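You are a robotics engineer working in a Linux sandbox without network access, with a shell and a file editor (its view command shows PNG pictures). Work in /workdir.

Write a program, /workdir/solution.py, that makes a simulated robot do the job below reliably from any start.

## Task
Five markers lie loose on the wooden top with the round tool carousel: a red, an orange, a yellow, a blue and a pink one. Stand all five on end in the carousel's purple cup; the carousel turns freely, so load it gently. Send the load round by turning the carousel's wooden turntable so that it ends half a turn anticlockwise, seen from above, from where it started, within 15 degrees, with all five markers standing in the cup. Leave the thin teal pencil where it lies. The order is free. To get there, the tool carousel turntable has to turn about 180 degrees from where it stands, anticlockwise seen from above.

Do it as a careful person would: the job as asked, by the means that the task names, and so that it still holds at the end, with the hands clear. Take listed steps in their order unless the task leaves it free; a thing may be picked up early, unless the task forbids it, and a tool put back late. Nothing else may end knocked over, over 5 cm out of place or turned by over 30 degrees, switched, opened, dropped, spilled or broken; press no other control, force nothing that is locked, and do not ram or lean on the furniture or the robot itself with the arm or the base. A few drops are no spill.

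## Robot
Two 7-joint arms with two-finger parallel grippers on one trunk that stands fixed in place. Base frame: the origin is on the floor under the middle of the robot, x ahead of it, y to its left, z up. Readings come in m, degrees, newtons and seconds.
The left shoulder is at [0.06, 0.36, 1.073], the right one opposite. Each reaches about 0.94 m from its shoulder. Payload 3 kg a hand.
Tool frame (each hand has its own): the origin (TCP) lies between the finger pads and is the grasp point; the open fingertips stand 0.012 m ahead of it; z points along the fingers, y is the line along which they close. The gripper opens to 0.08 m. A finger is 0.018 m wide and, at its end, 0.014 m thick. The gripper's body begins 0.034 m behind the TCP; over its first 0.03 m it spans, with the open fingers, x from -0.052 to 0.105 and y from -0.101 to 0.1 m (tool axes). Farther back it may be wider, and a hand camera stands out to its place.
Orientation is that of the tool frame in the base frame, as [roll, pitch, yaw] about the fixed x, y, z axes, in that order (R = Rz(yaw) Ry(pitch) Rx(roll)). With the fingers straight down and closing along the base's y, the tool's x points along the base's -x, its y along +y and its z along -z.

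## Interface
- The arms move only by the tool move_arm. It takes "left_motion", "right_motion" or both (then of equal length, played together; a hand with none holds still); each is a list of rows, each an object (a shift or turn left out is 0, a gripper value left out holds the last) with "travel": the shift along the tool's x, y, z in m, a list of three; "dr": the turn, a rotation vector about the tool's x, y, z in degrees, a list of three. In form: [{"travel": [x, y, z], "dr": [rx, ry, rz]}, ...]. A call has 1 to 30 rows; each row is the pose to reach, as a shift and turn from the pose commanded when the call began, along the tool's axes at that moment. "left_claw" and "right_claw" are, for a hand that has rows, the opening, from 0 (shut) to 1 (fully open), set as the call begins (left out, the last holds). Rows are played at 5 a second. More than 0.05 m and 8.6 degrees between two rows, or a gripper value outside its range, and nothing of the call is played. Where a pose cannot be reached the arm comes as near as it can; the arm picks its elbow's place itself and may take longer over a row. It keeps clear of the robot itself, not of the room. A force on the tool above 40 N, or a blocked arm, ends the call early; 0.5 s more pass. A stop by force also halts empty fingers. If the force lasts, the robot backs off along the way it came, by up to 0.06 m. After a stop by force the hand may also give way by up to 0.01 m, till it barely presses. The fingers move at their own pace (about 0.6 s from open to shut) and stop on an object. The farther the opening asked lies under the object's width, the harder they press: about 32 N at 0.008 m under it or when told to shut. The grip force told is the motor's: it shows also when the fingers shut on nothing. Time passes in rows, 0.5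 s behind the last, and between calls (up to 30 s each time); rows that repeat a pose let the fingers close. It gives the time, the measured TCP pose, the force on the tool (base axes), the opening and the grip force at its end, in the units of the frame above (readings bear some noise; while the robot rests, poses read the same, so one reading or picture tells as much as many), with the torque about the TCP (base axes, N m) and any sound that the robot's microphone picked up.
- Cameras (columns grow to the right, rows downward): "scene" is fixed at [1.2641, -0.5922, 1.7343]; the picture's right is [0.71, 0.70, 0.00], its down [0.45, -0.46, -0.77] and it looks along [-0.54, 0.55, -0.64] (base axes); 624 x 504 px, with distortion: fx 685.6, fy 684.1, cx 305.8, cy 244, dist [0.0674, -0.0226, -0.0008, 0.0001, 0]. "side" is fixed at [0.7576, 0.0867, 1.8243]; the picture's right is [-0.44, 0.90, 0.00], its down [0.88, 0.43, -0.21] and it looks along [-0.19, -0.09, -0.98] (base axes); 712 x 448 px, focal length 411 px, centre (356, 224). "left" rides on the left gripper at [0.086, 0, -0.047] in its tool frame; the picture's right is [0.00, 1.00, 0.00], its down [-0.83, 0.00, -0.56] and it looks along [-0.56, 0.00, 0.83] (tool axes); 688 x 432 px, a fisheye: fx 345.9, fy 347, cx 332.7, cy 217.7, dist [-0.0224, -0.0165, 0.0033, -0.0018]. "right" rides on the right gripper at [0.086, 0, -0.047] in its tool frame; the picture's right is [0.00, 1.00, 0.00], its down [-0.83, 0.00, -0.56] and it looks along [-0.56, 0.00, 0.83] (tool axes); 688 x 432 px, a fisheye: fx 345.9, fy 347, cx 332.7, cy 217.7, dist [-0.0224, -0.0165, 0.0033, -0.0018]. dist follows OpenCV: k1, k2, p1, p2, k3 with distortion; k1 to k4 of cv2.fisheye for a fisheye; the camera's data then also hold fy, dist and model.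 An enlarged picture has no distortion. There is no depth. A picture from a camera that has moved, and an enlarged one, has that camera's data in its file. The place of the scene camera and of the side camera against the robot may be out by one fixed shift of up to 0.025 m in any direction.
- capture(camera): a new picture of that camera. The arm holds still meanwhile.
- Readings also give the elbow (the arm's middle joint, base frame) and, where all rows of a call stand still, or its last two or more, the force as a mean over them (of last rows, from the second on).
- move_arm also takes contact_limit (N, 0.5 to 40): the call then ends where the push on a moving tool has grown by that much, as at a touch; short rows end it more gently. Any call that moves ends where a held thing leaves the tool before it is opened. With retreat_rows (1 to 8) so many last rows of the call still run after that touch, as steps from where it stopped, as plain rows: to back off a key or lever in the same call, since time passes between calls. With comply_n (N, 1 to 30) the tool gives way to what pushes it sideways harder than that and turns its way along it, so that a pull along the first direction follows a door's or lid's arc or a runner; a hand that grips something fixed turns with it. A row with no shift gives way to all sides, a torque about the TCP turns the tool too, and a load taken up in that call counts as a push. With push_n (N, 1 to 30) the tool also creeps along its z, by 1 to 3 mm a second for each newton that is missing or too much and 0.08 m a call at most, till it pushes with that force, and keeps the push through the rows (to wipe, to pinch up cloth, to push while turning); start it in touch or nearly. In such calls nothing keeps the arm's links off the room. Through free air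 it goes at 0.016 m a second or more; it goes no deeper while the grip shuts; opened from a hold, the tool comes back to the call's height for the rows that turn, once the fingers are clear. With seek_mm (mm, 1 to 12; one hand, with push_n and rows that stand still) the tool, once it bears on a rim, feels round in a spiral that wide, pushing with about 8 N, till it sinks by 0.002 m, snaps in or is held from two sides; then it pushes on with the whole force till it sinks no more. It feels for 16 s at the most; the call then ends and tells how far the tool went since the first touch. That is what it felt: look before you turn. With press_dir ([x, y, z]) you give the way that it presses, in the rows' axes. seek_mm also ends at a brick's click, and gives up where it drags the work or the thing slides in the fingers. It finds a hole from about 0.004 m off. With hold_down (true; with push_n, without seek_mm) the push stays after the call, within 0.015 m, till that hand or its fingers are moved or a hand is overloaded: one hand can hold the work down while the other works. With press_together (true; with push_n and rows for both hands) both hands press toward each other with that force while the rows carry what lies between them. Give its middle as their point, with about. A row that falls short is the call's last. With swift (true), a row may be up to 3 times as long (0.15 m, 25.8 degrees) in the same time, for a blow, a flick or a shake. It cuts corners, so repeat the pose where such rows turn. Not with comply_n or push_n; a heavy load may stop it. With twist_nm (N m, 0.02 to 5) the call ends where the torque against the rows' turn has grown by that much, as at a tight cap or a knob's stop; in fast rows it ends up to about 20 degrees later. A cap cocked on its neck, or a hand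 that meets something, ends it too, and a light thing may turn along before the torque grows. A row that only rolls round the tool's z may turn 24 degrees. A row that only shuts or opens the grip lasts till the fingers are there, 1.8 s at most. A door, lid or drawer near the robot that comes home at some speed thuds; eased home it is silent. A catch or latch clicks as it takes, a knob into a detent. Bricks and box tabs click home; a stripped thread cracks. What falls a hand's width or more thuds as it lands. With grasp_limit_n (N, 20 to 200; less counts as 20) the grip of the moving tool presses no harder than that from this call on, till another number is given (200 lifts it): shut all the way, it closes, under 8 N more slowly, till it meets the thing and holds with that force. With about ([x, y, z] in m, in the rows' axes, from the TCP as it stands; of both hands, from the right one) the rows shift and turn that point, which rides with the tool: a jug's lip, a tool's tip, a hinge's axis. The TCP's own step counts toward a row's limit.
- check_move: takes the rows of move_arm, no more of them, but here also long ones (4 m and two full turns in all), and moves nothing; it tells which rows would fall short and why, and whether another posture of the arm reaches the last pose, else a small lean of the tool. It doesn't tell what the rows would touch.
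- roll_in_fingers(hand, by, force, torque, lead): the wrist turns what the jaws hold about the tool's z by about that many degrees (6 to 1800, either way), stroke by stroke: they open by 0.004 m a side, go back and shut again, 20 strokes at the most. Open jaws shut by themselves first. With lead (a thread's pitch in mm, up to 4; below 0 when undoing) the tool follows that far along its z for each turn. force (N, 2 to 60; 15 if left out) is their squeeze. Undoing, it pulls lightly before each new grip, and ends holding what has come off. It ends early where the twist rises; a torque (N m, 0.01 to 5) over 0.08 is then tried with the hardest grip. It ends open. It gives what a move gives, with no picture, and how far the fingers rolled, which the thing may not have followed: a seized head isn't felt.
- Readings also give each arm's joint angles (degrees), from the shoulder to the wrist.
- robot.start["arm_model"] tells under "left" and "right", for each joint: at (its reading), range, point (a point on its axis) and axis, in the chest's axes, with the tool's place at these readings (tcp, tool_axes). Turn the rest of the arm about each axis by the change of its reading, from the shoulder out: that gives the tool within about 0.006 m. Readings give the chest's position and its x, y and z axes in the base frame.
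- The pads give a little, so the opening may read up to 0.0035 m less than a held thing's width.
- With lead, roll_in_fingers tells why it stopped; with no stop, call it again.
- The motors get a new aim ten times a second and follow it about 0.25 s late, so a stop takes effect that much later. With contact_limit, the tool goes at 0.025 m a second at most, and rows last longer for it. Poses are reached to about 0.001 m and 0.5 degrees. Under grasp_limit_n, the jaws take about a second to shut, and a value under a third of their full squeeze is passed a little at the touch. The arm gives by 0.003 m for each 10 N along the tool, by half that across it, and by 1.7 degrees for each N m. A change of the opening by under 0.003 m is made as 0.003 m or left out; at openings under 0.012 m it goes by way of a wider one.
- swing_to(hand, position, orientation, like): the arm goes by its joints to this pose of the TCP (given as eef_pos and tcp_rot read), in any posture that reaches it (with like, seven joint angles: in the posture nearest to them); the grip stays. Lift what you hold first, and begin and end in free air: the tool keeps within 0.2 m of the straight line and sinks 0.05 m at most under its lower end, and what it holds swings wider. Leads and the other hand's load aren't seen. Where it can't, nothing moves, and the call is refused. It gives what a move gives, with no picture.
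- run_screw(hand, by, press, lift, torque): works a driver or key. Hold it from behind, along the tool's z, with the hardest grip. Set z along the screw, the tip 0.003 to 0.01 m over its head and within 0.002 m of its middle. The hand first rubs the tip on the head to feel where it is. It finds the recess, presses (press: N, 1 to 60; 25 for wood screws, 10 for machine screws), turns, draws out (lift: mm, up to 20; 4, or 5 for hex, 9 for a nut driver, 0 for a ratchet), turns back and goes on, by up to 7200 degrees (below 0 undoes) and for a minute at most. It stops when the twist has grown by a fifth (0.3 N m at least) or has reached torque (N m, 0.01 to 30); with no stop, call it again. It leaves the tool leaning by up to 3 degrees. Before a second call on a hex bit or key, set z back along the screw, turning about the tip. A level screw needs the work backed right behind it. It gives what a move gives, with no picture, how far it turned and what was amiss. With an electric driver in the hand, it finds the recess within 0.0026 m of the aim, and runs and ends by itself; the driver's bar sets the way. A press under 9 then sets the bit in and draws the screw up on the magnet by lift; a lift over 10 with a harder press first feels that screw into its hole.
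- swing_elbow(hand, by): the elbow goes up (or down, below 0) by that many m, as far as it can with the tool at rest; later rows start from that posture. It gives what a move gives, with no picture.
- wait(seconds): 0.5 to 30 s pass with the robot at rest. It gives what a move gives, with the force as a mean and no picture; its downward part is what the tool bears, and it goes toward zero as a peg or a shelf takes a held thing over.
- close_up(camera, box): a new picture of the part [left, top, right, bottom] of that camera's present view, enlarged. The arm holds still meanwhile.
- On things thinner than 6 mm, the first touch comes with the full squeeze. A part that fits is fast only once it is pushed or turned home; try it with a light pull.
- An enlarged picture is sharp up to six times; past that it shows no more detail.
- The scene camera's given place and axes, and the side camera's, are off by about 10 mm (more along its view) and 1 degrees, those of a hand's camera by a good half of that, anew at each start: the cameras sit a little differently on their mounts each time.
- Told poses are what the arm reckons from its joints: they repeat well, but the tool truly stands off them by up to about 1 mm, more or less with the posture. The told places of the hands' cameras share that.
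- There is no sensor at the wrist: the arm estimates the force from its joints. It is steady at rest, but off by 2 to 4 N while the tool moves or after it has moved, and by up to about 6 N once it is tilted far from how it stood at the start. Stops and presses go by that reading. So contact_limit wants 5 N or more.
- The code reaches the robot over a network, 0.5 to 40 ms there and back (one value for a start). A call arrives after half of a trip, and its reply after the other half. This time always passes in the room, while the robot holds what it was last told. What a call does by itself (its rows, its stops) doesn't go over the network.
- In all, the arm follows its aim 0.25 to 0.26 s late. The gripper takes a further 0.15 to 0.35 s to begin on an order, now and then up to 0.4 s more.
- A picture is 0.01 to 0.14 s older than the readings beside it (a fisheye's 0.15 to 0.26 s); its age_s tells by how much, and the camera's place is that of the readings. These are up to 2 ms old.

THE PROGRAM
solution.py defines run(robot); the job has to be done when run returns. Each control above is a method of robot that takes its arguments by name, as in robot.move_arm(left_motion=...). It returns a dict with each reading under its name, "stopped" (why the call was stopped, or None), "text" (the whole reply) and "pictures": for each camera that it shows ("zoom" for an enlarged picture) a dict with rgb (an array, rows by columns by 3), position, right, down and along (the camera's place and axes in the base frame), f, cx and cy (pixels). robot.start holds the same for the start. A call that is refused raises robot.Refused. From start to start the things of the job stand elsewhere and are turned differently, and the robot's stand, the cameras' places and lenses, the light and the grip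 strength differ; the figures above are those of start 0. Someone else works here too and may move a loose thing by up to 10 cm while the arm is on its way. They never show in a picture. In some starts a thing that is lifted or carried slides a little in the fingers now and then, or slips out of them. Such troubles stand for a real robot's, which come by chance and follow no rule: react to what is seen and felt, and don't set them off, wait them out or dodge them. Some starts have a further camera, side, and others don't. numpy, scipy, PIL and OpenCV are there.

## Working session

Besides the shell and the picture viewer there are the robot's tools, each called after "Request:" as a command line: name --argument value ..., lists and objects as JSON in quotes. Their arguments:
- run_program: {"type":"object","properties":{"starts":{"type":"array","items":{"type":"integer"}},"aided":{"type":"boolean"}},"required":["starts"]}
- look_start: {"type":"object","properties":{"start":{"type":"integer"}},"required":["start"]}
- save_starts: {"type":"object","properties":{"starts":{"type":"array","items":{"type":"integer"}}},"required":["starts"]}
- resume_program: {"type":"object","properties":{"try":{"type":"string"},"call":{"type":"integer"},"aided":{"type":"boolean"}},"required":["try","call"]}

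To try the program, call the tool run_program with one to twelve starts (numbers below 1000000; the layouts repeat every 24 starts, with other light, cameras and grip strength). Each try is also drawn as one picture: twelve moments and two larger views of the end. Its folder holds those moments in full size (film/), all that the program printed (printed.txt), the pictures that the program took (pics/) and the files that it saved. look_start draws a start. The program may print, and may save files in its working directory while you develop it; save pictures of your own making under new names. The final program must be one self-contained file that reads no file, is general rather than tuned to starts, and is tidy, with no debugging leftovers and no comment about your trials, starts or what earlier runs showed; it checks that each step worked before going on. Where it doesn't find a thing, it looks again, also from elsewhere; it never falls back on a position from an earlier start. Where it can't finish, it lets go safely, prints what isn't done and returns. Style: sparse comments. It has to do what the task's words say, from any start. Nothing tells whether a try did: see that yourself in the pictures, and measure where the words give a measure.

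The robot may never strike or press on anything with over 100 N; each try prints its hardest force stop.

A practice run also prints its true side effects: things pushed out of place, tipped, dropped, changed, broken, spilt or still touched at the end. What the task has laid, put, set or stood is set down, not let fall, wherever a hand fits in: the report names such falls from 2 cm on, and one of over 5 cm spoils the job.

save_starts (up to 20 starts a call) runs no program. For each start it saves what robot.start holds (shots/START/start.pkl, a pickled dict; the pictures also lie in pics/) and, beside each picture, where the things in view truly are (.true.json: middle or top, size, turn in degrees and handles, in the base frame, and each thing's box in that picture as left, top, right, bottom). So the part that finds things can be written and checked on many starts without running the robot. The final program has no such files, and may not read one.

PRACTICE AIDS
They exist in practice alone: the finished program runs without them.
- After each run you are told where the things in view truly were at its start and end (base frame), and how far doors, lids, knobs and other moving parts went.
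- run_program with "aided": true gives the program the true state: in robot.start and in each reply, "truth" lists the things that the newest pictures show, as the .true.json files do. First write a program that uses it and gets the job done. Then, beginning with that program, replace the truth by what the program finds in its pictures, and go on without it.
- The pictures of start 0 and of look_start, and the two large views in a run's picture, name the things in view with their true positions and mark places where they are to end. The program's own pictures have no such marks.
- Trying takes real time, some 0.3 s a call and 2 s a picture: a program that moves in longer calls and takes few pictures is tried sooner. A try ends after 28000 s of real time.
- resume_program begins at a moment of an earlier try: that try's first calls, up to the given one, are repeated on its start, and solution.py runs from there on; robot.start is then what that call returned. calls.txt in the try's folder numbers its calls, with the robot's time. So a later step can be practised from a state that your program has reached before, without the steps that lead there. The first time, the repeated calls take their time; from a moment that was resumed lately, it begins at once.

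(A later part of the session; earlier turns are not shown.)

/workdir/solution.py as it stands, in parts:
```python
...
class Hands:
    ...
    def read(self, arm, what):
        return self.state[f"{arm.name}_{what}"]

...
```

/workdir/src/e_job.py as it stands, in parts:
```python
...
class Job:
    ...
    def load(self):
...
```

```bash
cd /workdir && sed -n 1270,1669p solution.py
```

```text
        self.arms = self.hands.arms
        self.world, self.busy, self.goal = None, None, None


    # Moving about

    def go(self, arm, q, colour=None, held=None):
        """Swings the arm to the posture by a clear way; the other arm first goes back to its post."""
        if self.busy not in (None, arm):
            self.park()
        self.busy = arm
        room = self.world.room(arm, *([colour] if held else []))
        path = room.route(arm, self.hands.joints(arm), q, self.hands.width(arm), held)
        return path is not None and all(self.hands.swing(arm, step) for step in path)

    def park(self):
        arm = self.busy
        if arm is None:
            return
        for _ in range(3):
            if self.go(arm, self.world.posts[arm]):
                self.busy = None
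                self.eyes.look(arm.name)
                return
            self.hands.shift(arm, 0.06 * UP + 0.03 * unit(arm.shoulder - self.hands.pose(arm)[1]), contact_limit=10)
        raise Stuck(f"the {arm.name} arm finds no way back")

    def look_from(self, arm, target, offsets, liking=lambda q, offsets: 0.0):
        """A view of the target from one of the offsets, or None."""
        room = self.world.room(arm)
        q, offsets, cost = find_looks(room, arm, self.eyes.mounts[arm], target, offsets, self.hands.width(arm))
        if len(q):
            for index in np.argsort(cost + 0.4 * size(q - self.hands.joints(arm)) - liking(q, offsets))[:3]:
                if self.go(arm, q[index]):
                    return self.eyes.look(arm.name)
        return None

    def nearest_arm(self, point):
        return min(self.arms, key=lambda arm: size(arm.shoulder - point))

    def onlookers(self):
        return self.eyes.fixed + [arm.name for arm in self.arms if arm is not self.busy]

    def close_views(self, arm, target):
        return [self.eyes.look(arm.name)] + self.eyes.zoom(self.onlookers(), target, 0.16)

    # Finding things

    def take_posts(self, target):
        """Raises both hands to the sides, with their cameras on the target."""
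        posts = {}
        for arm in self.arms:
            eye = arm.shoulder + [0.32, 0.06 * np.sign(arm.shoulder[1]), 0.29]
            nothing = np.full((1, 4), -9.0)
            q, _, cost = find_looks(Room(0.0, nothing, nothing), arm, self.eyes.mounts[arm], target, (eye - target)[None], 0.08)
            for index in np.argsort(cost + 0.3 * size(q - self.hands.joints(arm)))[:3]:
                if self.hands.swing(arm, q[index]):
                    break
            posts[arm] = self.hands.joints(arm)
        return posts

    def survey(self):
        views = list(self.eyes.latest.values())
        for arm in self.arms:
            self.hands.shift(arm, np.array([-0.06, 0, 0.1]))
        for target in ([0.64, 0, 0.88], [0.85, 0.3, 0.88], [0.85, -0.3, 0.88], [0.4, 0, 0.8]):
            posts = self.take_posts(np.array(target))
            views += [self.eyes.look(name) for name in self.eyes.cameras]
            carousel, sureness = spot_carousel(views)
            if sureness > 0.22:
                break
        else:
            raise Stuck("the carousel is not in sight")
        carousel = adjust(views, carousel, [0.045, 0.02, 0.008])
        self.world = World(self.arms, posts, carousel, find_press(views, carousel.base[2]))
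        for arm in self.arms:
            views += self.calibration_views(arm)
        self.park()
        carousel = adjust(views, carousel, [0.012, 0.004, 0.002])
        self.world.carousel, self.world.press = carousel, find_press(views, carousel.base[2])
        self.goal = carousel.angle + np.pi
        views = views[len(self.eyes.cameras):] + self.eyes.zoom(self.eyes.fixed, carousel.base + 0.25 * heading(carousel.angle + np.pi / 2), 0.33)
        for colour in (*COLOURS, "pencil"):
            self.search_top(colour, views)
        self.world.mark_outline()

    def calibration_views(self, arm):
        """Views of the carousel with the hand turned so differently that its camera's place shows."""
        taken, views = [self.hands.pose(arm)[0]], []

        def novelty(q, offsets):
            frames = np.concatenate([np.broadcast_to(taken, (len(q), len(taken), 3, 3)), arm.forward(q)[0][:, None]], 1)
            spread = frames - frames.mean(1, keepdims=True)
            info = np.einsum("nkji,nkjl->nil", spread, spread) + 0.05 * np.eye(3)
            nearest = size(frames[:, :-1] - frames[:, -1:]).sum(-1).min(1)
            return 0.8 * np.log(np.linalg.det(info)) + np.minimum(nearest, 1.2) - 3 * size(offsets)

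        for distances in ([0.33], [0.27, 0.33], [0.22, 0.28]):
            view = self.look_from(arm, self.world.carousel.base + UP * 0.07, dome(distances, [42, 58, 74]), novelty)
            if view:
                taken.append(self.hands.pose(arm)[0])
                views.append(view)
        return views

    def search_top(self, colour, views):
        """Looks for the thing lying on the wooden top, where it may rest on another."""
        world = self.world
        sight = Sighting(views, colour, world.carousel)
        rod = sight.on_top()
        if not rod:
            return False
        if colour != "pencil" and sphere_gap(rod_spheres(colour, rod)[None], world.things(colour))[0] < -0.003:
            rod = sight.free(rod)
        world.rods[colour] = rod
        return True

    def follow(self, arm, wanted):
        """Checks the loose things that the hand's camera shows; a marker that is gone counts as lost."""
        world, view = self.world, self.eyes.look(arm.name)
        for colour, old in list(world.rods.items()):
            sight = Sighting([view], colour, world.carousel)
            if colour == wanted and not world.lies(colour):
                sight.views += self.eyes.zoom(self.onlookers(), old.centre, 0.13)
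                same = new = sight.free(old)
            elif world.lies(colour) and (colour == wanted or size(view.eye - old.centre) < 0.33
                                         and sight.shares(old).sum() > 0.4):
                same = sight.lying(old, 0.009)
                new = sight.lying(sight.guesses(old.centre, 0.2, [LYING], 0.003) or old)
            else:
                continue
            if sight.score(new) > sight.score(same) + 0.12 and sight.confirms(new):
                world.rods[colour] = new
            elif sight.confirms(same):
                if colour == wanted:
                    slide = 0.5 * world.lies(colour) * (old.centre - same.centre) @ same.axis
                    world.rods[colour] = Rod(same.centre + slide * same.axis, same.axis)
            elif colour == wanted or colour != "pencil" and sight.shares(same)[1, 0] > 0.4:
                del world.rods[colour]

    def check_carousel(self, views, slack=0.0):
        """Takes over the carousel's pose from the views; tells whether its cup has moved by more than the slack."""
        old = self.world.carousel
        new = follow_carousel(views, old)
        if new is None or size(new.cup() - old.cup()) <= slack:
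            return False
        self.world.move_carousel(new)
        return True

    def see_cup(self, views):
        """Finds the markers that stand in the purple cup."""
        world = self.world
        self.check_carousel(views)
        for colour in COLOURS:
            if colour not in world.rods or world.in_cup(colour):
                sight = Sighting(views, colour, world.carousel)
                world.rods[colour] = sight.standing(world.carousel.cup())
                if (sight.tips(world.rods[colour]) > 0.3).sum() < 2:
                    del world.rods[colour]

    def check_cup(self, arm):
        middle = self.world.carousel.cup() + UP * 0.09
        views = [self.eyes.look(arm.name)] if arm is self.busy else []
        view = self.look_from(arm, middle, dome([0.17, 0.21, 0.26], [60, 72, 84]),
                              lambda q, offsets: 4 * unit(offsets)[:, 2] - 5 * size(offsets))
        self.see_cup(views + ([view] if view else []) + self.eyes.zoom(self.onlookers(), middle, 0.15))

    def search(self, colour):
        """Looks for a lost marker, from ever more places."""
        self.park()
        world, base = self.world, self.world.carousel.base
        views = [self.eyes.look(name) for name in self.eyes.cameras]
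        self.check_carousel(views)
        if self.search_top(colour, views):
            return
        self.check_cup(self.nearest_arm(world.carousel.cup()))
        if colour in world.rods:
            return
        views = [self.eyes.latest[self.busy.name]] if self.busy else []
        self.park()
        views += self.eyes.zoom(self.onlookers(), base + UP * 0.06, 0.25)
        for bearing in np.radians([0, 90, 180, 270, 0]):
            if self.search_carousel(colour, views) or self.search_top(colour, views):
                return
            target = base + 0.17 * heading(bearing)
            view = self.look_from(self.nearest_arm(target), target, dome([0.35], [55, 70, 85]))
            views += [view] if view else []

    def search_carousel(self, colour, views):
        """Looks for the marker in the other cups, and lying on the carousel or against it."""
        sight = Sighting(views, colour, self.world.carousel)
        guesses = sight.guesses(self.world.carousel.base, 0.22, np.arange(0.005, 0.175, 0.006), 0.005)
        rods = [sight.standing(self.world.carousel.cup(index)) for index in range(4)]
        rods += [sight.free(guesses)] if guesses else []
        rods = [rod for rod in rods if (sight.tips(rod) > 0.5).sum() > 1 and sight.confirms(rod)]
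        if rods:
            self.world.rods[colour] = max(rods, key=sight.score)
        return bool(rods)

    # Handling markers

    def pick(self, colour, grasp):
        """Takes the marker and lifts it; gives the placing that would put it back, or None."""
        arm, hands, world = grasp.arm, self.hands, self.world
        planned = world.rods[colour]
        if not self.go(arm, grasp.q_above):
            world.failed.append(grasp.q_above)
            return None
        hands.grip(arm, grasp.opening)
        self.follow(arm, colour)
        if colour not in world.rods or apart(world.rods[colour], planned) > 0.012:
            return None
        rod = like(world.rods[colour], planned)
        spin = turn(np.cross(planned.axis, rod.axis))
        rot, pos = spin @ grasp.rot, rod.centre + spin @ (grasp.pos - planned.centre) - grasp.drawn
        if world.room(arm, colour).slide_gap(rot[None], pos[None], grasp.way[None], grasp.opening)[0] < 0.001:
            return None
        home = None
        if hands.lower(arm, rot, pos, world.lies(colour)) < 0.004:
            if grasp.drawn.any():
                hands.shift(arm, UP * 0.0007)
                hands.shift(arm, grasp.drawn, step=0.005, contact_limit=10)
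            hands.grip(arm, 0.0)
            if hands.holds(arm):
                home = hands.pose(arm)
            else:
                hands.grip(arm, grasp.opening)
        way = grasp.way
        if home and world.lies(colour) and depth_inside(world.outline, [rod.centre]) < 0.06 and hands.shift(arm, UP * SKIM):
            step, way = world.room(arm, colour).inroad(arm, hands.joints(arm), grasp.held), way - UP * SKIM
            if step.any():
                hands.shift(arm, step, step=0.015)
        hands.shift(arm, way)
        if home and hands.holds(arm):
            return Placing(*home, grasp.way, moved(grasp.held, *home), grasp.q_above, 9.0)
        hands.grip(arm, grasp.opening)
        world.failed.append(grasp.q_above)
        self.follow(arm, colour)
        return None

    def check_hold(self, arm, colour, held, views):
        """Where the marker sits in the fingers now."""
        rot, pos = self.hands.pose(arm)
        expected = moved(held, rot, pos)
        sight = Sighting(views, colour, self.world.carousel)
        rod = sight.held(rot, pos, held)
        if not sight.confirms(rod) or apart(rod, expected) < 0.004:
            return held
        rod = moved(rod, rot.T, -pos @ rot)
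        return Rod(rod.centre * [1, 0, 1], unit(rod.axis * [1, 0, 1]))

    def set_down(self, arm, colour, held, find):
        """Carries the marker to one of the placings that find(held) offers and lets it go there.

        Gives the hold if the marker is still in the hand, else None.
        """
        hands, world, checked = self.hands, self.world, False
        for _ in range(7):
            options = find(held) if hands.holds(arm) else []
            if not options:
                break
            now = hands.joints(arm)
            placing = min(options, key=lambda p: p.cost + world.grudge(p) + (0.6 if checked else 0.08) * size(p.q_above - now))
            upright = abs(placing.rod.axis[2]) > 0.7
            if not self.go(arm, placing.q_above, colour, held):
                world.failed += [placing.q_above] * hands.holds(arm)
                continue
            if not checked or size(placing.q_above - now) > 0.5:
                views = self.close_views(arm, placing.rod.centre + 0.8 * placing.way)
                checked, before, held = True, held, self.check_hold(arm, colour, held, views)
                if upright and self.check_carousel(views, 0.003) or held is not before:
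                    continue
            if hands.lower(arm, placing.rot, placing.pos, not upright) < (0.013 if upright else 0.008):
                if not hands.holds(arm):
                    break
                hands.grip(arm, RELEASED)
                world.rods[colour] = placing.rod
                if upright:
                    hands.shift(arm, -0.03 * placing.rot[:, 2], step=0.007)
                hands.shift(arm, UP * HOVER)
                return None
            if hands.holds(arm):
                hands.glide(arm, placing.rot, placing.pos + placing.way)
                world.failed.append(placing.q_above)
                checked = False
                if upright:
                    self.see_cup(self.close_views(arm, world.carousel.cup() + UP * 0.09))
        if hands.holds(arm):
            return held
        hands.grip(arm, RELEASED)
        hands.shift(arm, UP * max(0.0, world.carousel.base[2] + 0.27 - hands.pose(arm)[1][2]), contact_limit=10)
        del world.rods[colour]
        return None

    def move_marker(self, move):
        colour, arm, world = move.colour, move.grasp.arm, self.world
        home, held = self.pick(colour, move.grasp), move.grasp.held
        if home is None:
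            return
        if move.direct:
            held = self.set_down(arm, colour, held, lambda hold: find_placings(world.room(arm, colour), arm, hold, world.slots()))
            if held is None:
                if world.in_cup(colour):
                    self.check_cup(arm)
                return
        spots = world.spots(colour, world.handicaps(world.slots()))
        world.laid.append(colour)
        if self.set_down(arm, colour, held, lambda hold: [home, *find_layings(world.room(arm, colour), arm, hold, spots, home.rod)]):
            raise Stuck(f"there is no place to put the {colour} marker down")
        if colour in world.rods:
            self.follow(arm, colour)

    def load(self):
        world, searches = self.world, dict.fromkeys(COLOURS, 0)
        for _ in range(30):
            for colour in COLOURS:
                if colour not in world.rods and searches[colour] < 6:
                    self.search(colour)
                    searches[colour] += 1 if colour in world.rods else 6
            move = None if all(map(world.in_cup, COLOURS)) else world.next_move(self.busy)
            if move is None:
                return
            self.move_marker(move)

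    # Turning

    def stroke(self, grasp, angle):
        arm, hands, world = grasp.arm, self.hands, self.world
        if not self.go(arm, grasp.q_above):
            return False
        hands.grip(arm, grasp.opening)
        if hands.glide(arm, grasp.rot, grasp.pos, contact_limit=8) and hands.grip(arm, 0.0) > KNOB_RADIUS:
            done = 0.0
            for part in np.linspace(0, angle, int(abs(angle) / 1.1) + 2)[1:]:
                there = hands.glide(arm, turn(UP * part) @ grasp.rot, grasp.pos, degrees=2)
                done += wrap(turn_between(turn(UP * done) @ grasp.rot, hands.pose(arm)[0])[2])
                if not there:
                    break
            world.turn_by(done)
        hands.grip(arm, grasp.opening)
        hands.shift(arm, -0.06 * hands.pose(arm)[0][:, 2])
        return True

    def turn_to(self, goal, tolerance):
        world = self.world
        for _ in range(10):
            angle = goal - world.carousel.angle
            if abs(angle) < np.radians(tolerance):
                return
            options = [(grasp.cost + world.grudge(grasp) + 0.2 * (arm is not self.busy), grasp, got) for arm in self.arms
                       for grasp, got in find_stroke(world, arm, angle)]
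            if not options:
                return
            _, grasp, got = min(options, key=lambda option: option[0])
            before = world.carousel.angle
            if self.stroke(grasp, got):
                self.check_carousel(self.close_views(grasp.arm, world.carousel.base + UP * 0.07))
            if abs(world.carousel.angle - before) < 0.3 * abs(got):
                world.failed.append(grasp.q_above)

    def undone(self):
        if self.goal is None:
            return ["the markers are not in the cup and the carousel is not turned"]
        faults = [f"the {colour} marker does not stand in the cup" for colour in COLOURS if not self.world.in_cup(colour)]
        short = np.degrees(self.goal - self.world.carousel.angle)
        return faults + [f"the carousel is {short:.0f} degrees short of half a turn"] * int(abs(short) > 10)

    def work(self):
        self.survey()
        if self.world.effort(0.0) > 5:  # part of the turn comes first where it brings the cup nearer
            angle = min(np.radians([0, 60, 80, 100, 130]), key=lambda angle: self.world.effort(angle) + 0.5 * angle)
            self.turn_to(self.world.carousel.angle + angle, 15)
        for _ in range(2):
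            self.load()
            self.turn_to(self.goal, 5)
            self.check_cup(self.busy or self.arms[0])
            if not self.undone():
                break
        self.park()

    def let_go(self):
        """Sets down what the hand still holds, right where it is, and takes the hand away."""
        arm, hands = self.busy, self.hands
        if arm is None:
            return
        if hands.holds(arm):
            rot, pos = hands.pose(arm)
            drop = hand_floor(rot[None], pos[None], 2 * RADIUS)[0] - self.world.carousel.base[2]
            hands.shift(arm, -UP * drop, step=0.01, contact_limit=6)
        hands.grip(arm, min(0.08, hands.width(arm) + 0.01))
        hands.shift(arm, UP * 0.12, contact_limit=10)


def run(robot):
    job = Job(robot)
    try:
        job.work()
    except Exception as trouble:
        print(f"Stopped: {trouble!r}")
        job.let_go()
    print("Not done: " + "; ".join(job.undone()) if job.undone() else "Done.")
```

```bash
cd /workdir && cat build.py && grep -n "DEV" src/*.py | head -80 && ls shots/0 shots/0/pics && python3 -c "
import json
d=json.load(open('shots/0/pics/'+[f for f in __import__('os').listdir('shots/0/pics') if f.endswith('scene.true.json')][0]))
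print(json.dumps(d)[:3500])"
```

```text
import sys,re
dev='--final' not in sys.argv
parts=[a for a in sys.argv[1:] if not a.startswith('--')]
out=[]
for p in parts:
    for l in open(f'/workdir/src/{p}.py'):
        if re.match(r'from [a-z]_\w+ import \*',l): continue
        if '# DEV' in l and not dev: continue
        out.append(l)
    out.append('\n\n')
s=re.sub(r'\n{4,}','\n\n\n',''.join(out)).rstrip()+'\n'
open('/workdir/solution.py','w').write(s)
src/a_base.py:30:def say(*what):  # DEV
src/a_base.py:31:    print(*what, file=open("dev.txt", "a"))  # DEV
src/b_find.py:1:from b_view import *  # DEV
src/b_find.py:135:                view.dev = (len(miss[0]), np.median(np.abs(miss[0])) if len(miss[0]) else 0, np.median(miss[0]) if len(miss[0]) else 0)  # DEV
src/b_find.py:140:    adjust.sd = np.sqrt(np.diag(np.linalg.inv(normal)))  # DEV
src/b_view.py:1:from a_base import *  # DEV
src/c_plan.py:1:from a_base import *  # DEV
src/d_hands.py:1:from c_plan import *  # DEV
src/d_hands.py:2:from b_find import *  # DEV
src/d_hands.py:31:        if not there: say(f"   !! {arm.name[0]} t={reply['t']} stop={reply['stopped']} err={(1000 * (tcp - pos)).round(1)} {np.degrees(size(turn_between(now, rot))):.1f} F={self.read(arm, 'force')} w={self.width(arm)}")  # DEV
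src/d_hands.py:41:        except self.robot.Refused as error:  # DEV
src/d_hands.py:42:            say("   !! refused", error, np.degrees(q).round(), self.read(arm, "joint angles"))  # DEV
src/d_hands.py:43:            return False  # DEV
src/d_hands.py:47:        if np.abs(self.joints(arm) - q).max() > 0.3: say("   !! posture", np.degrees(self.joints(arm) - q).round())  # DEV
src/d_hands.py:76:        if self.state["stopped"]: say("   !! grip", self.state["stopped"], self.width(arm))  # DEV
src/d_hands.py:93:        self.count = len(pictures)  # DEV
src/d_hands.py:102:        self.truth, self.count = reply.get("truth", []), self.count + 1  # DEV
src/d_hands.py:114:                self.truth, self.count = reply.get("truth", []), self.count + 1  # DEV
src/e_job.py:1:from d_hands import *  # DEV
src/e_job.py:15:    def dev(self, what, *rods):  # DEV
src/e_job.py:16:        import pickle  # DEV
src/e_job.py:17:        text = ""  # DEV
src/e_job.py:18:        ms = [t for t in getattr(self.eyes, "truth", []) if t["name"] == "marker"]  # DEV
src/e_job.py:19:        for rod in rods if ms else ():  # DEV
src/e_job.py:20:            t = min(ms, key=lambda t: size(t["centre"] - rod.centre))  # DEV
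src/e_job.py:21:            text += f" err {(1000 * (rod.centre - t['centre'])).round().astype(int).tolist()} lean {np.degrees(np.arccos(abs(rod.axis[2]))):.0f}"  # DEV
src/e_job.py:22:        say(f"[{self.hands.state['t']:.0f} {self.eyes.count}]", what, text)  # DEV
src/e_job.py:23:        self.log = getattr(self, "log", []) + [(self.hands.state["t"], what, self.world and dict(self.world.rods), self.world and tuple(self.world.carousel), {n: c.error for n, c in self.eyes.cameras.items()}, self.eyes.count, getattr(self.eyes, "truth", []))]  # DEV
src/e_job.py:24:        pickle.dump([(t, w, r and {k: tuple(v) for k, v in r.items()}, *c) for t, w, r, *c in self.log], open("log.pkl", "wb"))  # DEV
src/e_job.py:35:        if path is None: self.dev("!! no route")  # DEV
src/e_job.py:104:        say(carousel.base.round(4), self.world.press and self.world.press.base.round(3), round(sureness, 2), {n: (1000 * c.error[:3]).round(1).tolist() for n, c in self.eyes.cameras.items()})  # DEV
src/e_job.py:134:            self.dev(f"!! {colour} not on top")  # DEV
src/e_job.py:139:        self.dev(f"{colour} on top {rod.centre.round(3)} {sight.shares(rod).max(1).round(2)}", *[rod][:colour != "pencil"])  # DEV
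src/e_job.py:158:                self.dev(f"!! {colour} moved {1000 * apart(new, old):.0f} {sight.score(new).round(2)} {sight.score(same).round(2)}", new)  # DEV
src/e_job.py:164:                self.dev(f"!! {colour} gone {sight.shares(same).T.round(2)}")  # DEV
src/e_job.py:171:        if not new or size(new.cup() - old.cup()) > 0.002: self.dev(f"angle {new and np.degrees(new.angle - old.angle).round(1)} shift {new and round(1000 * size(new.base - old.base))}")  # DEV
src/e_job.py:181:        self.dev(f"cup {len(views)}")  # DEV
src/e_job.py:184:                old = world.rods.get(colour)  # DEV
src/e_job.py:188:                    self.dev(f"!! {colour} not in cup {(100 * sight.tips(world.rods[colour])).astype(int).ravel().tolist()}")  # DEV
src/e_job.py:190:                if old and (colour not in world.rods or apart(world.rods[colour], old) > 0.02): self.dev(f"  {colour} shifted {colour in world.rods and round(1000 * apart(world.rods[colour], old))}")  # DEV
src/e_job.py:229:            self.dev(f"!! {colour} elsewhere {(self.world.rods[colour].centre - self.world.carousel.base).round(3)} {[sight.score(r).round(2) for r in rods]}", self.world.rods[colour])  # DEV
src/e_job.py:246:        self.dev(f"hover {1000 * apart(rod, planned):.1f}", rod)  # DEV
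src/e_job.py:250:            self.dev("!! blocked")  # DEV
src/e_job.py:258:            self.dev(f"grip w={hands.width(arm)} N={hands.read(arm, 'gripper_force')} F={hands.read(arm, 'force')} z={1000 * (hands.pose(arm)[1] - pos)[2]:.1f}")  # DEV
src/e_job.py:262:                self.dev(f"!! missed w={hands.width(arm)}")  # DEV
src/e_job.py:267:            self.dev(f"inroad {step.round(2)}")  # DEV
src/e_job.py:284:        self.dev(f"hold moved {1000 * apart(rod, expected):.1f} {(100 * sight.shares(rod)).astype(int).tolist()} w={self.hands.width(arm)}", expected, rod)  # DEV
src/e_job.py:303:            self.dev(f"place {placing.cost:.1f} {(1000 * (placing.rod.centre - world.carousel.cup())).round()} of {len(options)}")  # DEV
src/e_job.py:329:        self.dev("!! slipped")  # DEV
src/e_job.py:337:        self.dev(f"== {colour} {arm.name} {'B' if move.grasp.held.axis[0] > 0 else 'A'}{np.degrees(np.arcsin(move.grasp.held.axis[2])):.0f} direct={move.direct} open={move.grasp.opening:.3f} drag={size(move.grasp.drawn):.2f} cost={move.cost:.1f}")  # DEV
src/e_job.py:378:                self.dev(f"turned {np.degrees(done):.1f} F={hands.read(arm, 'force')} w={hands.width(arm)}")  # DEV
src/e_job.py:397:            self.dev(f"== stroke {grasp.arm.name} {np.degrees(got):.0f} of {np.degrees(angle):.0f} z={grasp.rot[:, 2].round(2)}")  # DEV
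src/e_job.py:442:        import traceback; traceback.print_exc()  # DEV
src/x_aided.py:1:from d_hands import *  # DEV
src/x_looks.py:1:from d_hands import *  # DEV
shots/0:
pics
start.pkl

shots/0/pics:
000_left.json
000_left.png
000_left.true.json
000_right.json
000_right.png
000_right.true.json
000_scene.json
000_scene.png
000_scene.true.json
000_side.json
000_side.png
000_side.true.json
{"time_s": 0.0, "things": [{"name": "marker", "centre": [0.669, -0.154, 0.856], "size": [0.138, 0.013, 0.011], "yaw": -167.0, "tilt": 0, "foot_top_z": [0.85, 0.861], "box": [203, 339, 274, 380]}, {"name": "empty carousel cup", "top": [0.544, -0.06, 0.88], "size": [0.046, 0.046], "yaw": 0.0}, {"name": "marker", "centre": [0.787, -0.054, 0.856], "size": [0.138, 0.013, 0.011], "yaw": -13.0, "tilt": 0, "foot_top_z": [0.85, 0.861], "box": [307, 336, 359, 397]}, {"name": "marker", "centre": [0.789, 0.022, 0.856], "size": [0.138, 0.013, 0.011], "yaw": -23.0, "tilt": 0, "foot_top_z": [0.85, 0.861], "box": [343, 311, 384, 373]}, {"name": "marker", "centre": [0.741, 0.108, 0.856], "size": [0.138, 0.013, 0.011], "yaw": -179.0, "tilt": 0, "foot_top_z": [0.85, 0.861], "box": [343, 280, 407, 323]}, {"name": "marker", "centre": [0.872, 0.172, 0.856], "size": [0.138, 0.013, 0.011], "yaw": -23.0, "tilt": 0, "foot_top_z": [0.85, 0.861], "box": [433, 292, 480, 351]}, {"name": "tool carousel turntable", "centre": [0.545, 0.009, 0.892], "handles": [[0.619, 0.083, 0.91]], "moves": "turns", "axis": [0.0, 0.0, 1.0], "pivot": [0.544, 0.008, 0.87], "now": 0.0, "shut_open": [0.0, 360.0], "box": [195, 176, 322, 317]}, {"name": "eyelet press lever", "centre": [0.809, 0.314, 1.143], "handles": [[0.816, 0.314, 1.2]], "moves": "turns", "axis": [0.0, -1.0, 0.0], "pivot": [0.79, 0.314, 1.01], "now": -0.0, "shut_open":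 [0.0, 80.0], "box": [466, 77, 527, 206]}, {"name": "eyelet press ram", "centre": [0.77, 0.35, 0.968], "moves": "slides", "axis": [0.0, 0.0, -1.0], "now": -0.0, "shut_open": [-0.001, 0.036], "box": [467, 204, 478, 222]}, {"name": "leather tag", "centre": [0.66, 0.475, 0.851], "size": [0.06, 0.044, 0.003], "yaw": -91.0, "tilt": 0, "foot_top_z": [0.85, 0.853], "box": [440, 188, 467, 209]}, {"name": "leather tag", "centre": [0.725, 0.475, 0.851], "size": [0.06, 0.044, 0.003], "yaw": -92.0, "tilt": 0, "foot_top_z": [0.85, 0.853], "box": [465, 208, 493, 223]}, {"name": "leather tag", "centre": [0.79, 0.476, 0.851], "size": [0.06, 0.044, 0.003], "yaw": -92.0, "tilt": 0, "foot_top_z": [0.85, 0.853], "box": [491, 219, 502, 231]}]}
```

```bash
cd /workdir && awk 'length>120 {print FILENAME":"FNR": "length}' solution.py | wc -l; awk 'length>120 {print FNR": "length}' solution.py | tr '\n' ' '; python3 - <<'E'
import ast,re
src=open('solution.py').read()
t=ast.parse(src)
names=set()
for n in ast.walk(t):
    if isinstance(n,(ast.FunctionDef,ast.ClassDef)): names.add(n.name)
for n in t.body:
    if isinstance(n,ast.Assign):
        for x in ast.walk(n.targets[0]):
            if isinstance(x,ast.Name): names.add(x.id)
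    if isinstance(n,(ast.Import,ast.ImportFrom)):
        for a in n.names: names.add(a.asname or a.name)
print()
for n in sorted(names):
    if len(re.findall(r'\b'+n+r'\b',src))<2: print('unused',n)
for f in ast.walk(t):
    if isinstance(f,ast.FunctionDef):
        st={x.id for x in ast.walk(f) if isinstance(x,ast.Name) and isinstance(x.ctx,ast.Store)}|{a.arg for a in f.args.args}
        ld={x.id for x in ast.walk(f) if isinstance(x,ast.Name) and isinstance(x.ctx,ast.Load)}
        u=st-ld-{'_','self'}
        if u: print(f.name,u)
E
```

```text
19
580: 122 594: 121 607: 124 797: 121 800: 124 880: 121 928: 124 1050: 125 1145: 124 1146: 121 1152: 123 1324: 128 1351: 146 1497: 124 1531: 127 1569: 130 1576: 133 1618: 121 1632: 122 
```

View /workdir/start0/pics/000_scene.png

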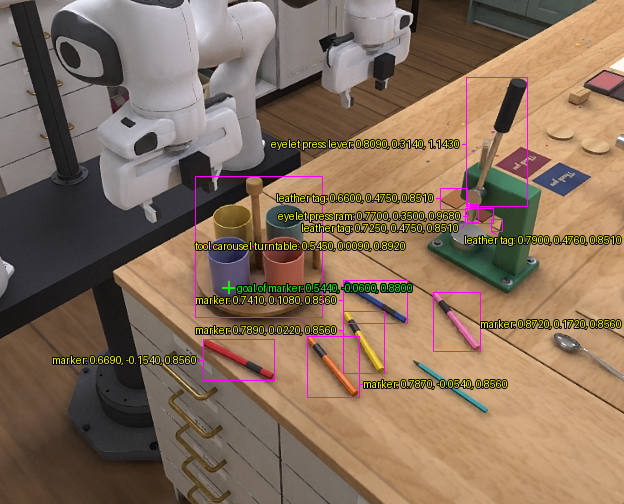

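```bash
cd /workdir && cat dev/ed.py && sed -n 1,30p src/e_job.py && sed -n 34,50p src/d_hands.py && ls; ls runs 2>/dev/null | tail -12
```

```text
def sub(p,*pairs):
    p='/workdir/src/'+p+'.py'
    s=open(p).read()
    for a,b in zip(pairs[::2],pairs[1::2]):
        assert s.count(a)==1,(p,a,s.count(a))
        s=s.replace(a,b)
    open(p,'w').write(s)
def between(p,a,b,new):
    p='/workdir/src/'+p+'.py'
    s=open(p).read()
    assert s.count(a)==1,(p,a,s.count(a))
    i=s.index(a); j=s.index(b,i+len(a)) if b else len(s)
    open(p,'w').write(s[:i]+new+s[j:])
from d_hands import *  # DEV


class Stuck(Exception):
    pass


class Job:
    def __init__(self, robot):
        self.hands = Hands(robot)
        self.eyes = Eyes(robot, self.hands)
        self.arms = self.hands.arms
        self.world, self.busy, self.goal = None, None, None

    def dev(self, what, *rods):  # DEV
        import pickle  # DEV
        text = ""  # DEV
        ms = [t for t in getattr(self.eyes, "truth", []) if t["name"] == "marker"]  # DEV
        for rod in rods if ms else ():  # DEV
            t = min(ms, key=lambda t: size(t["centre"] - rod.centre))  # DEV
            text += f" err {(1000 * (rod.centre - t['centre'])).round().astype(int).tolist()} lean {np.degrees(np.arccos(abs(rod.axis[2]))):.0f}"  # DEV
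        say(f"[{self.hands.state['t']:.0f} {self.eyes.count}]", what, text)  # DEV
        self.log = getattr(self, "log", []) + [(self.hands.state["t"], what, self.world and dict(self.world.rods), self.world and tuple(self.world.carousel), {n: c.error for n, c in self.eyes.cameras.items()}, self.eyes.count, getattr(self.eyes, "truth", []))]  # DEV
        pickle.dump([(t, w, r and {k: tuple(v) for k, v in r.items()}, *c) for t, w, r, *c in self.log], open("log.pkl", "wb"))  # DEV

    # Moving about

    def go(self, arm, q, colour=None, held=None):
        """Swings the arm to the posture by a clear way; the other arm first goes back to its post."""
        if self.busy not in (None, arm):

    def swing(self, arm, q):
        rot, pos = (a[0] for a in arm.forward(q[None])[:2])
        angles = Rotation.from_matrix(rot).as_euler("xyz", degrees=True)
        try:
            reply = self.robot.swing_to(hand=arm.name, position=pos.tolist(), orientation=angles.tolist(),
                                        like=np.degrees(q).tolist())
        except self.robot.Refused as error:  # DEV
            say("   !! refused", error, np.degrees(q).round(), self.read(arm, "joint angles"))  # DEV
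            return False  # DEV
        except self.robot.Refused:
            return False
        there = self.note(arm, reply, rot, pos)
        if np.abs(self.joints(arm) - q).max() > 0.3: say("   !! posture", np.degrees(self.joints(arm) - q).round())  # DEV
        return there

    def glide(self, arm, rot, pos, step=0.02, degrees=5, **options):
build.py
dev
mk.sh
pics
runs
shots
solution.py
src
start0
023_start108
023_start109
023_start110
023_start111
024_start112
024_start113
024_start114
024_start115
024_start116
024_start117
024_start118
024_start119
```

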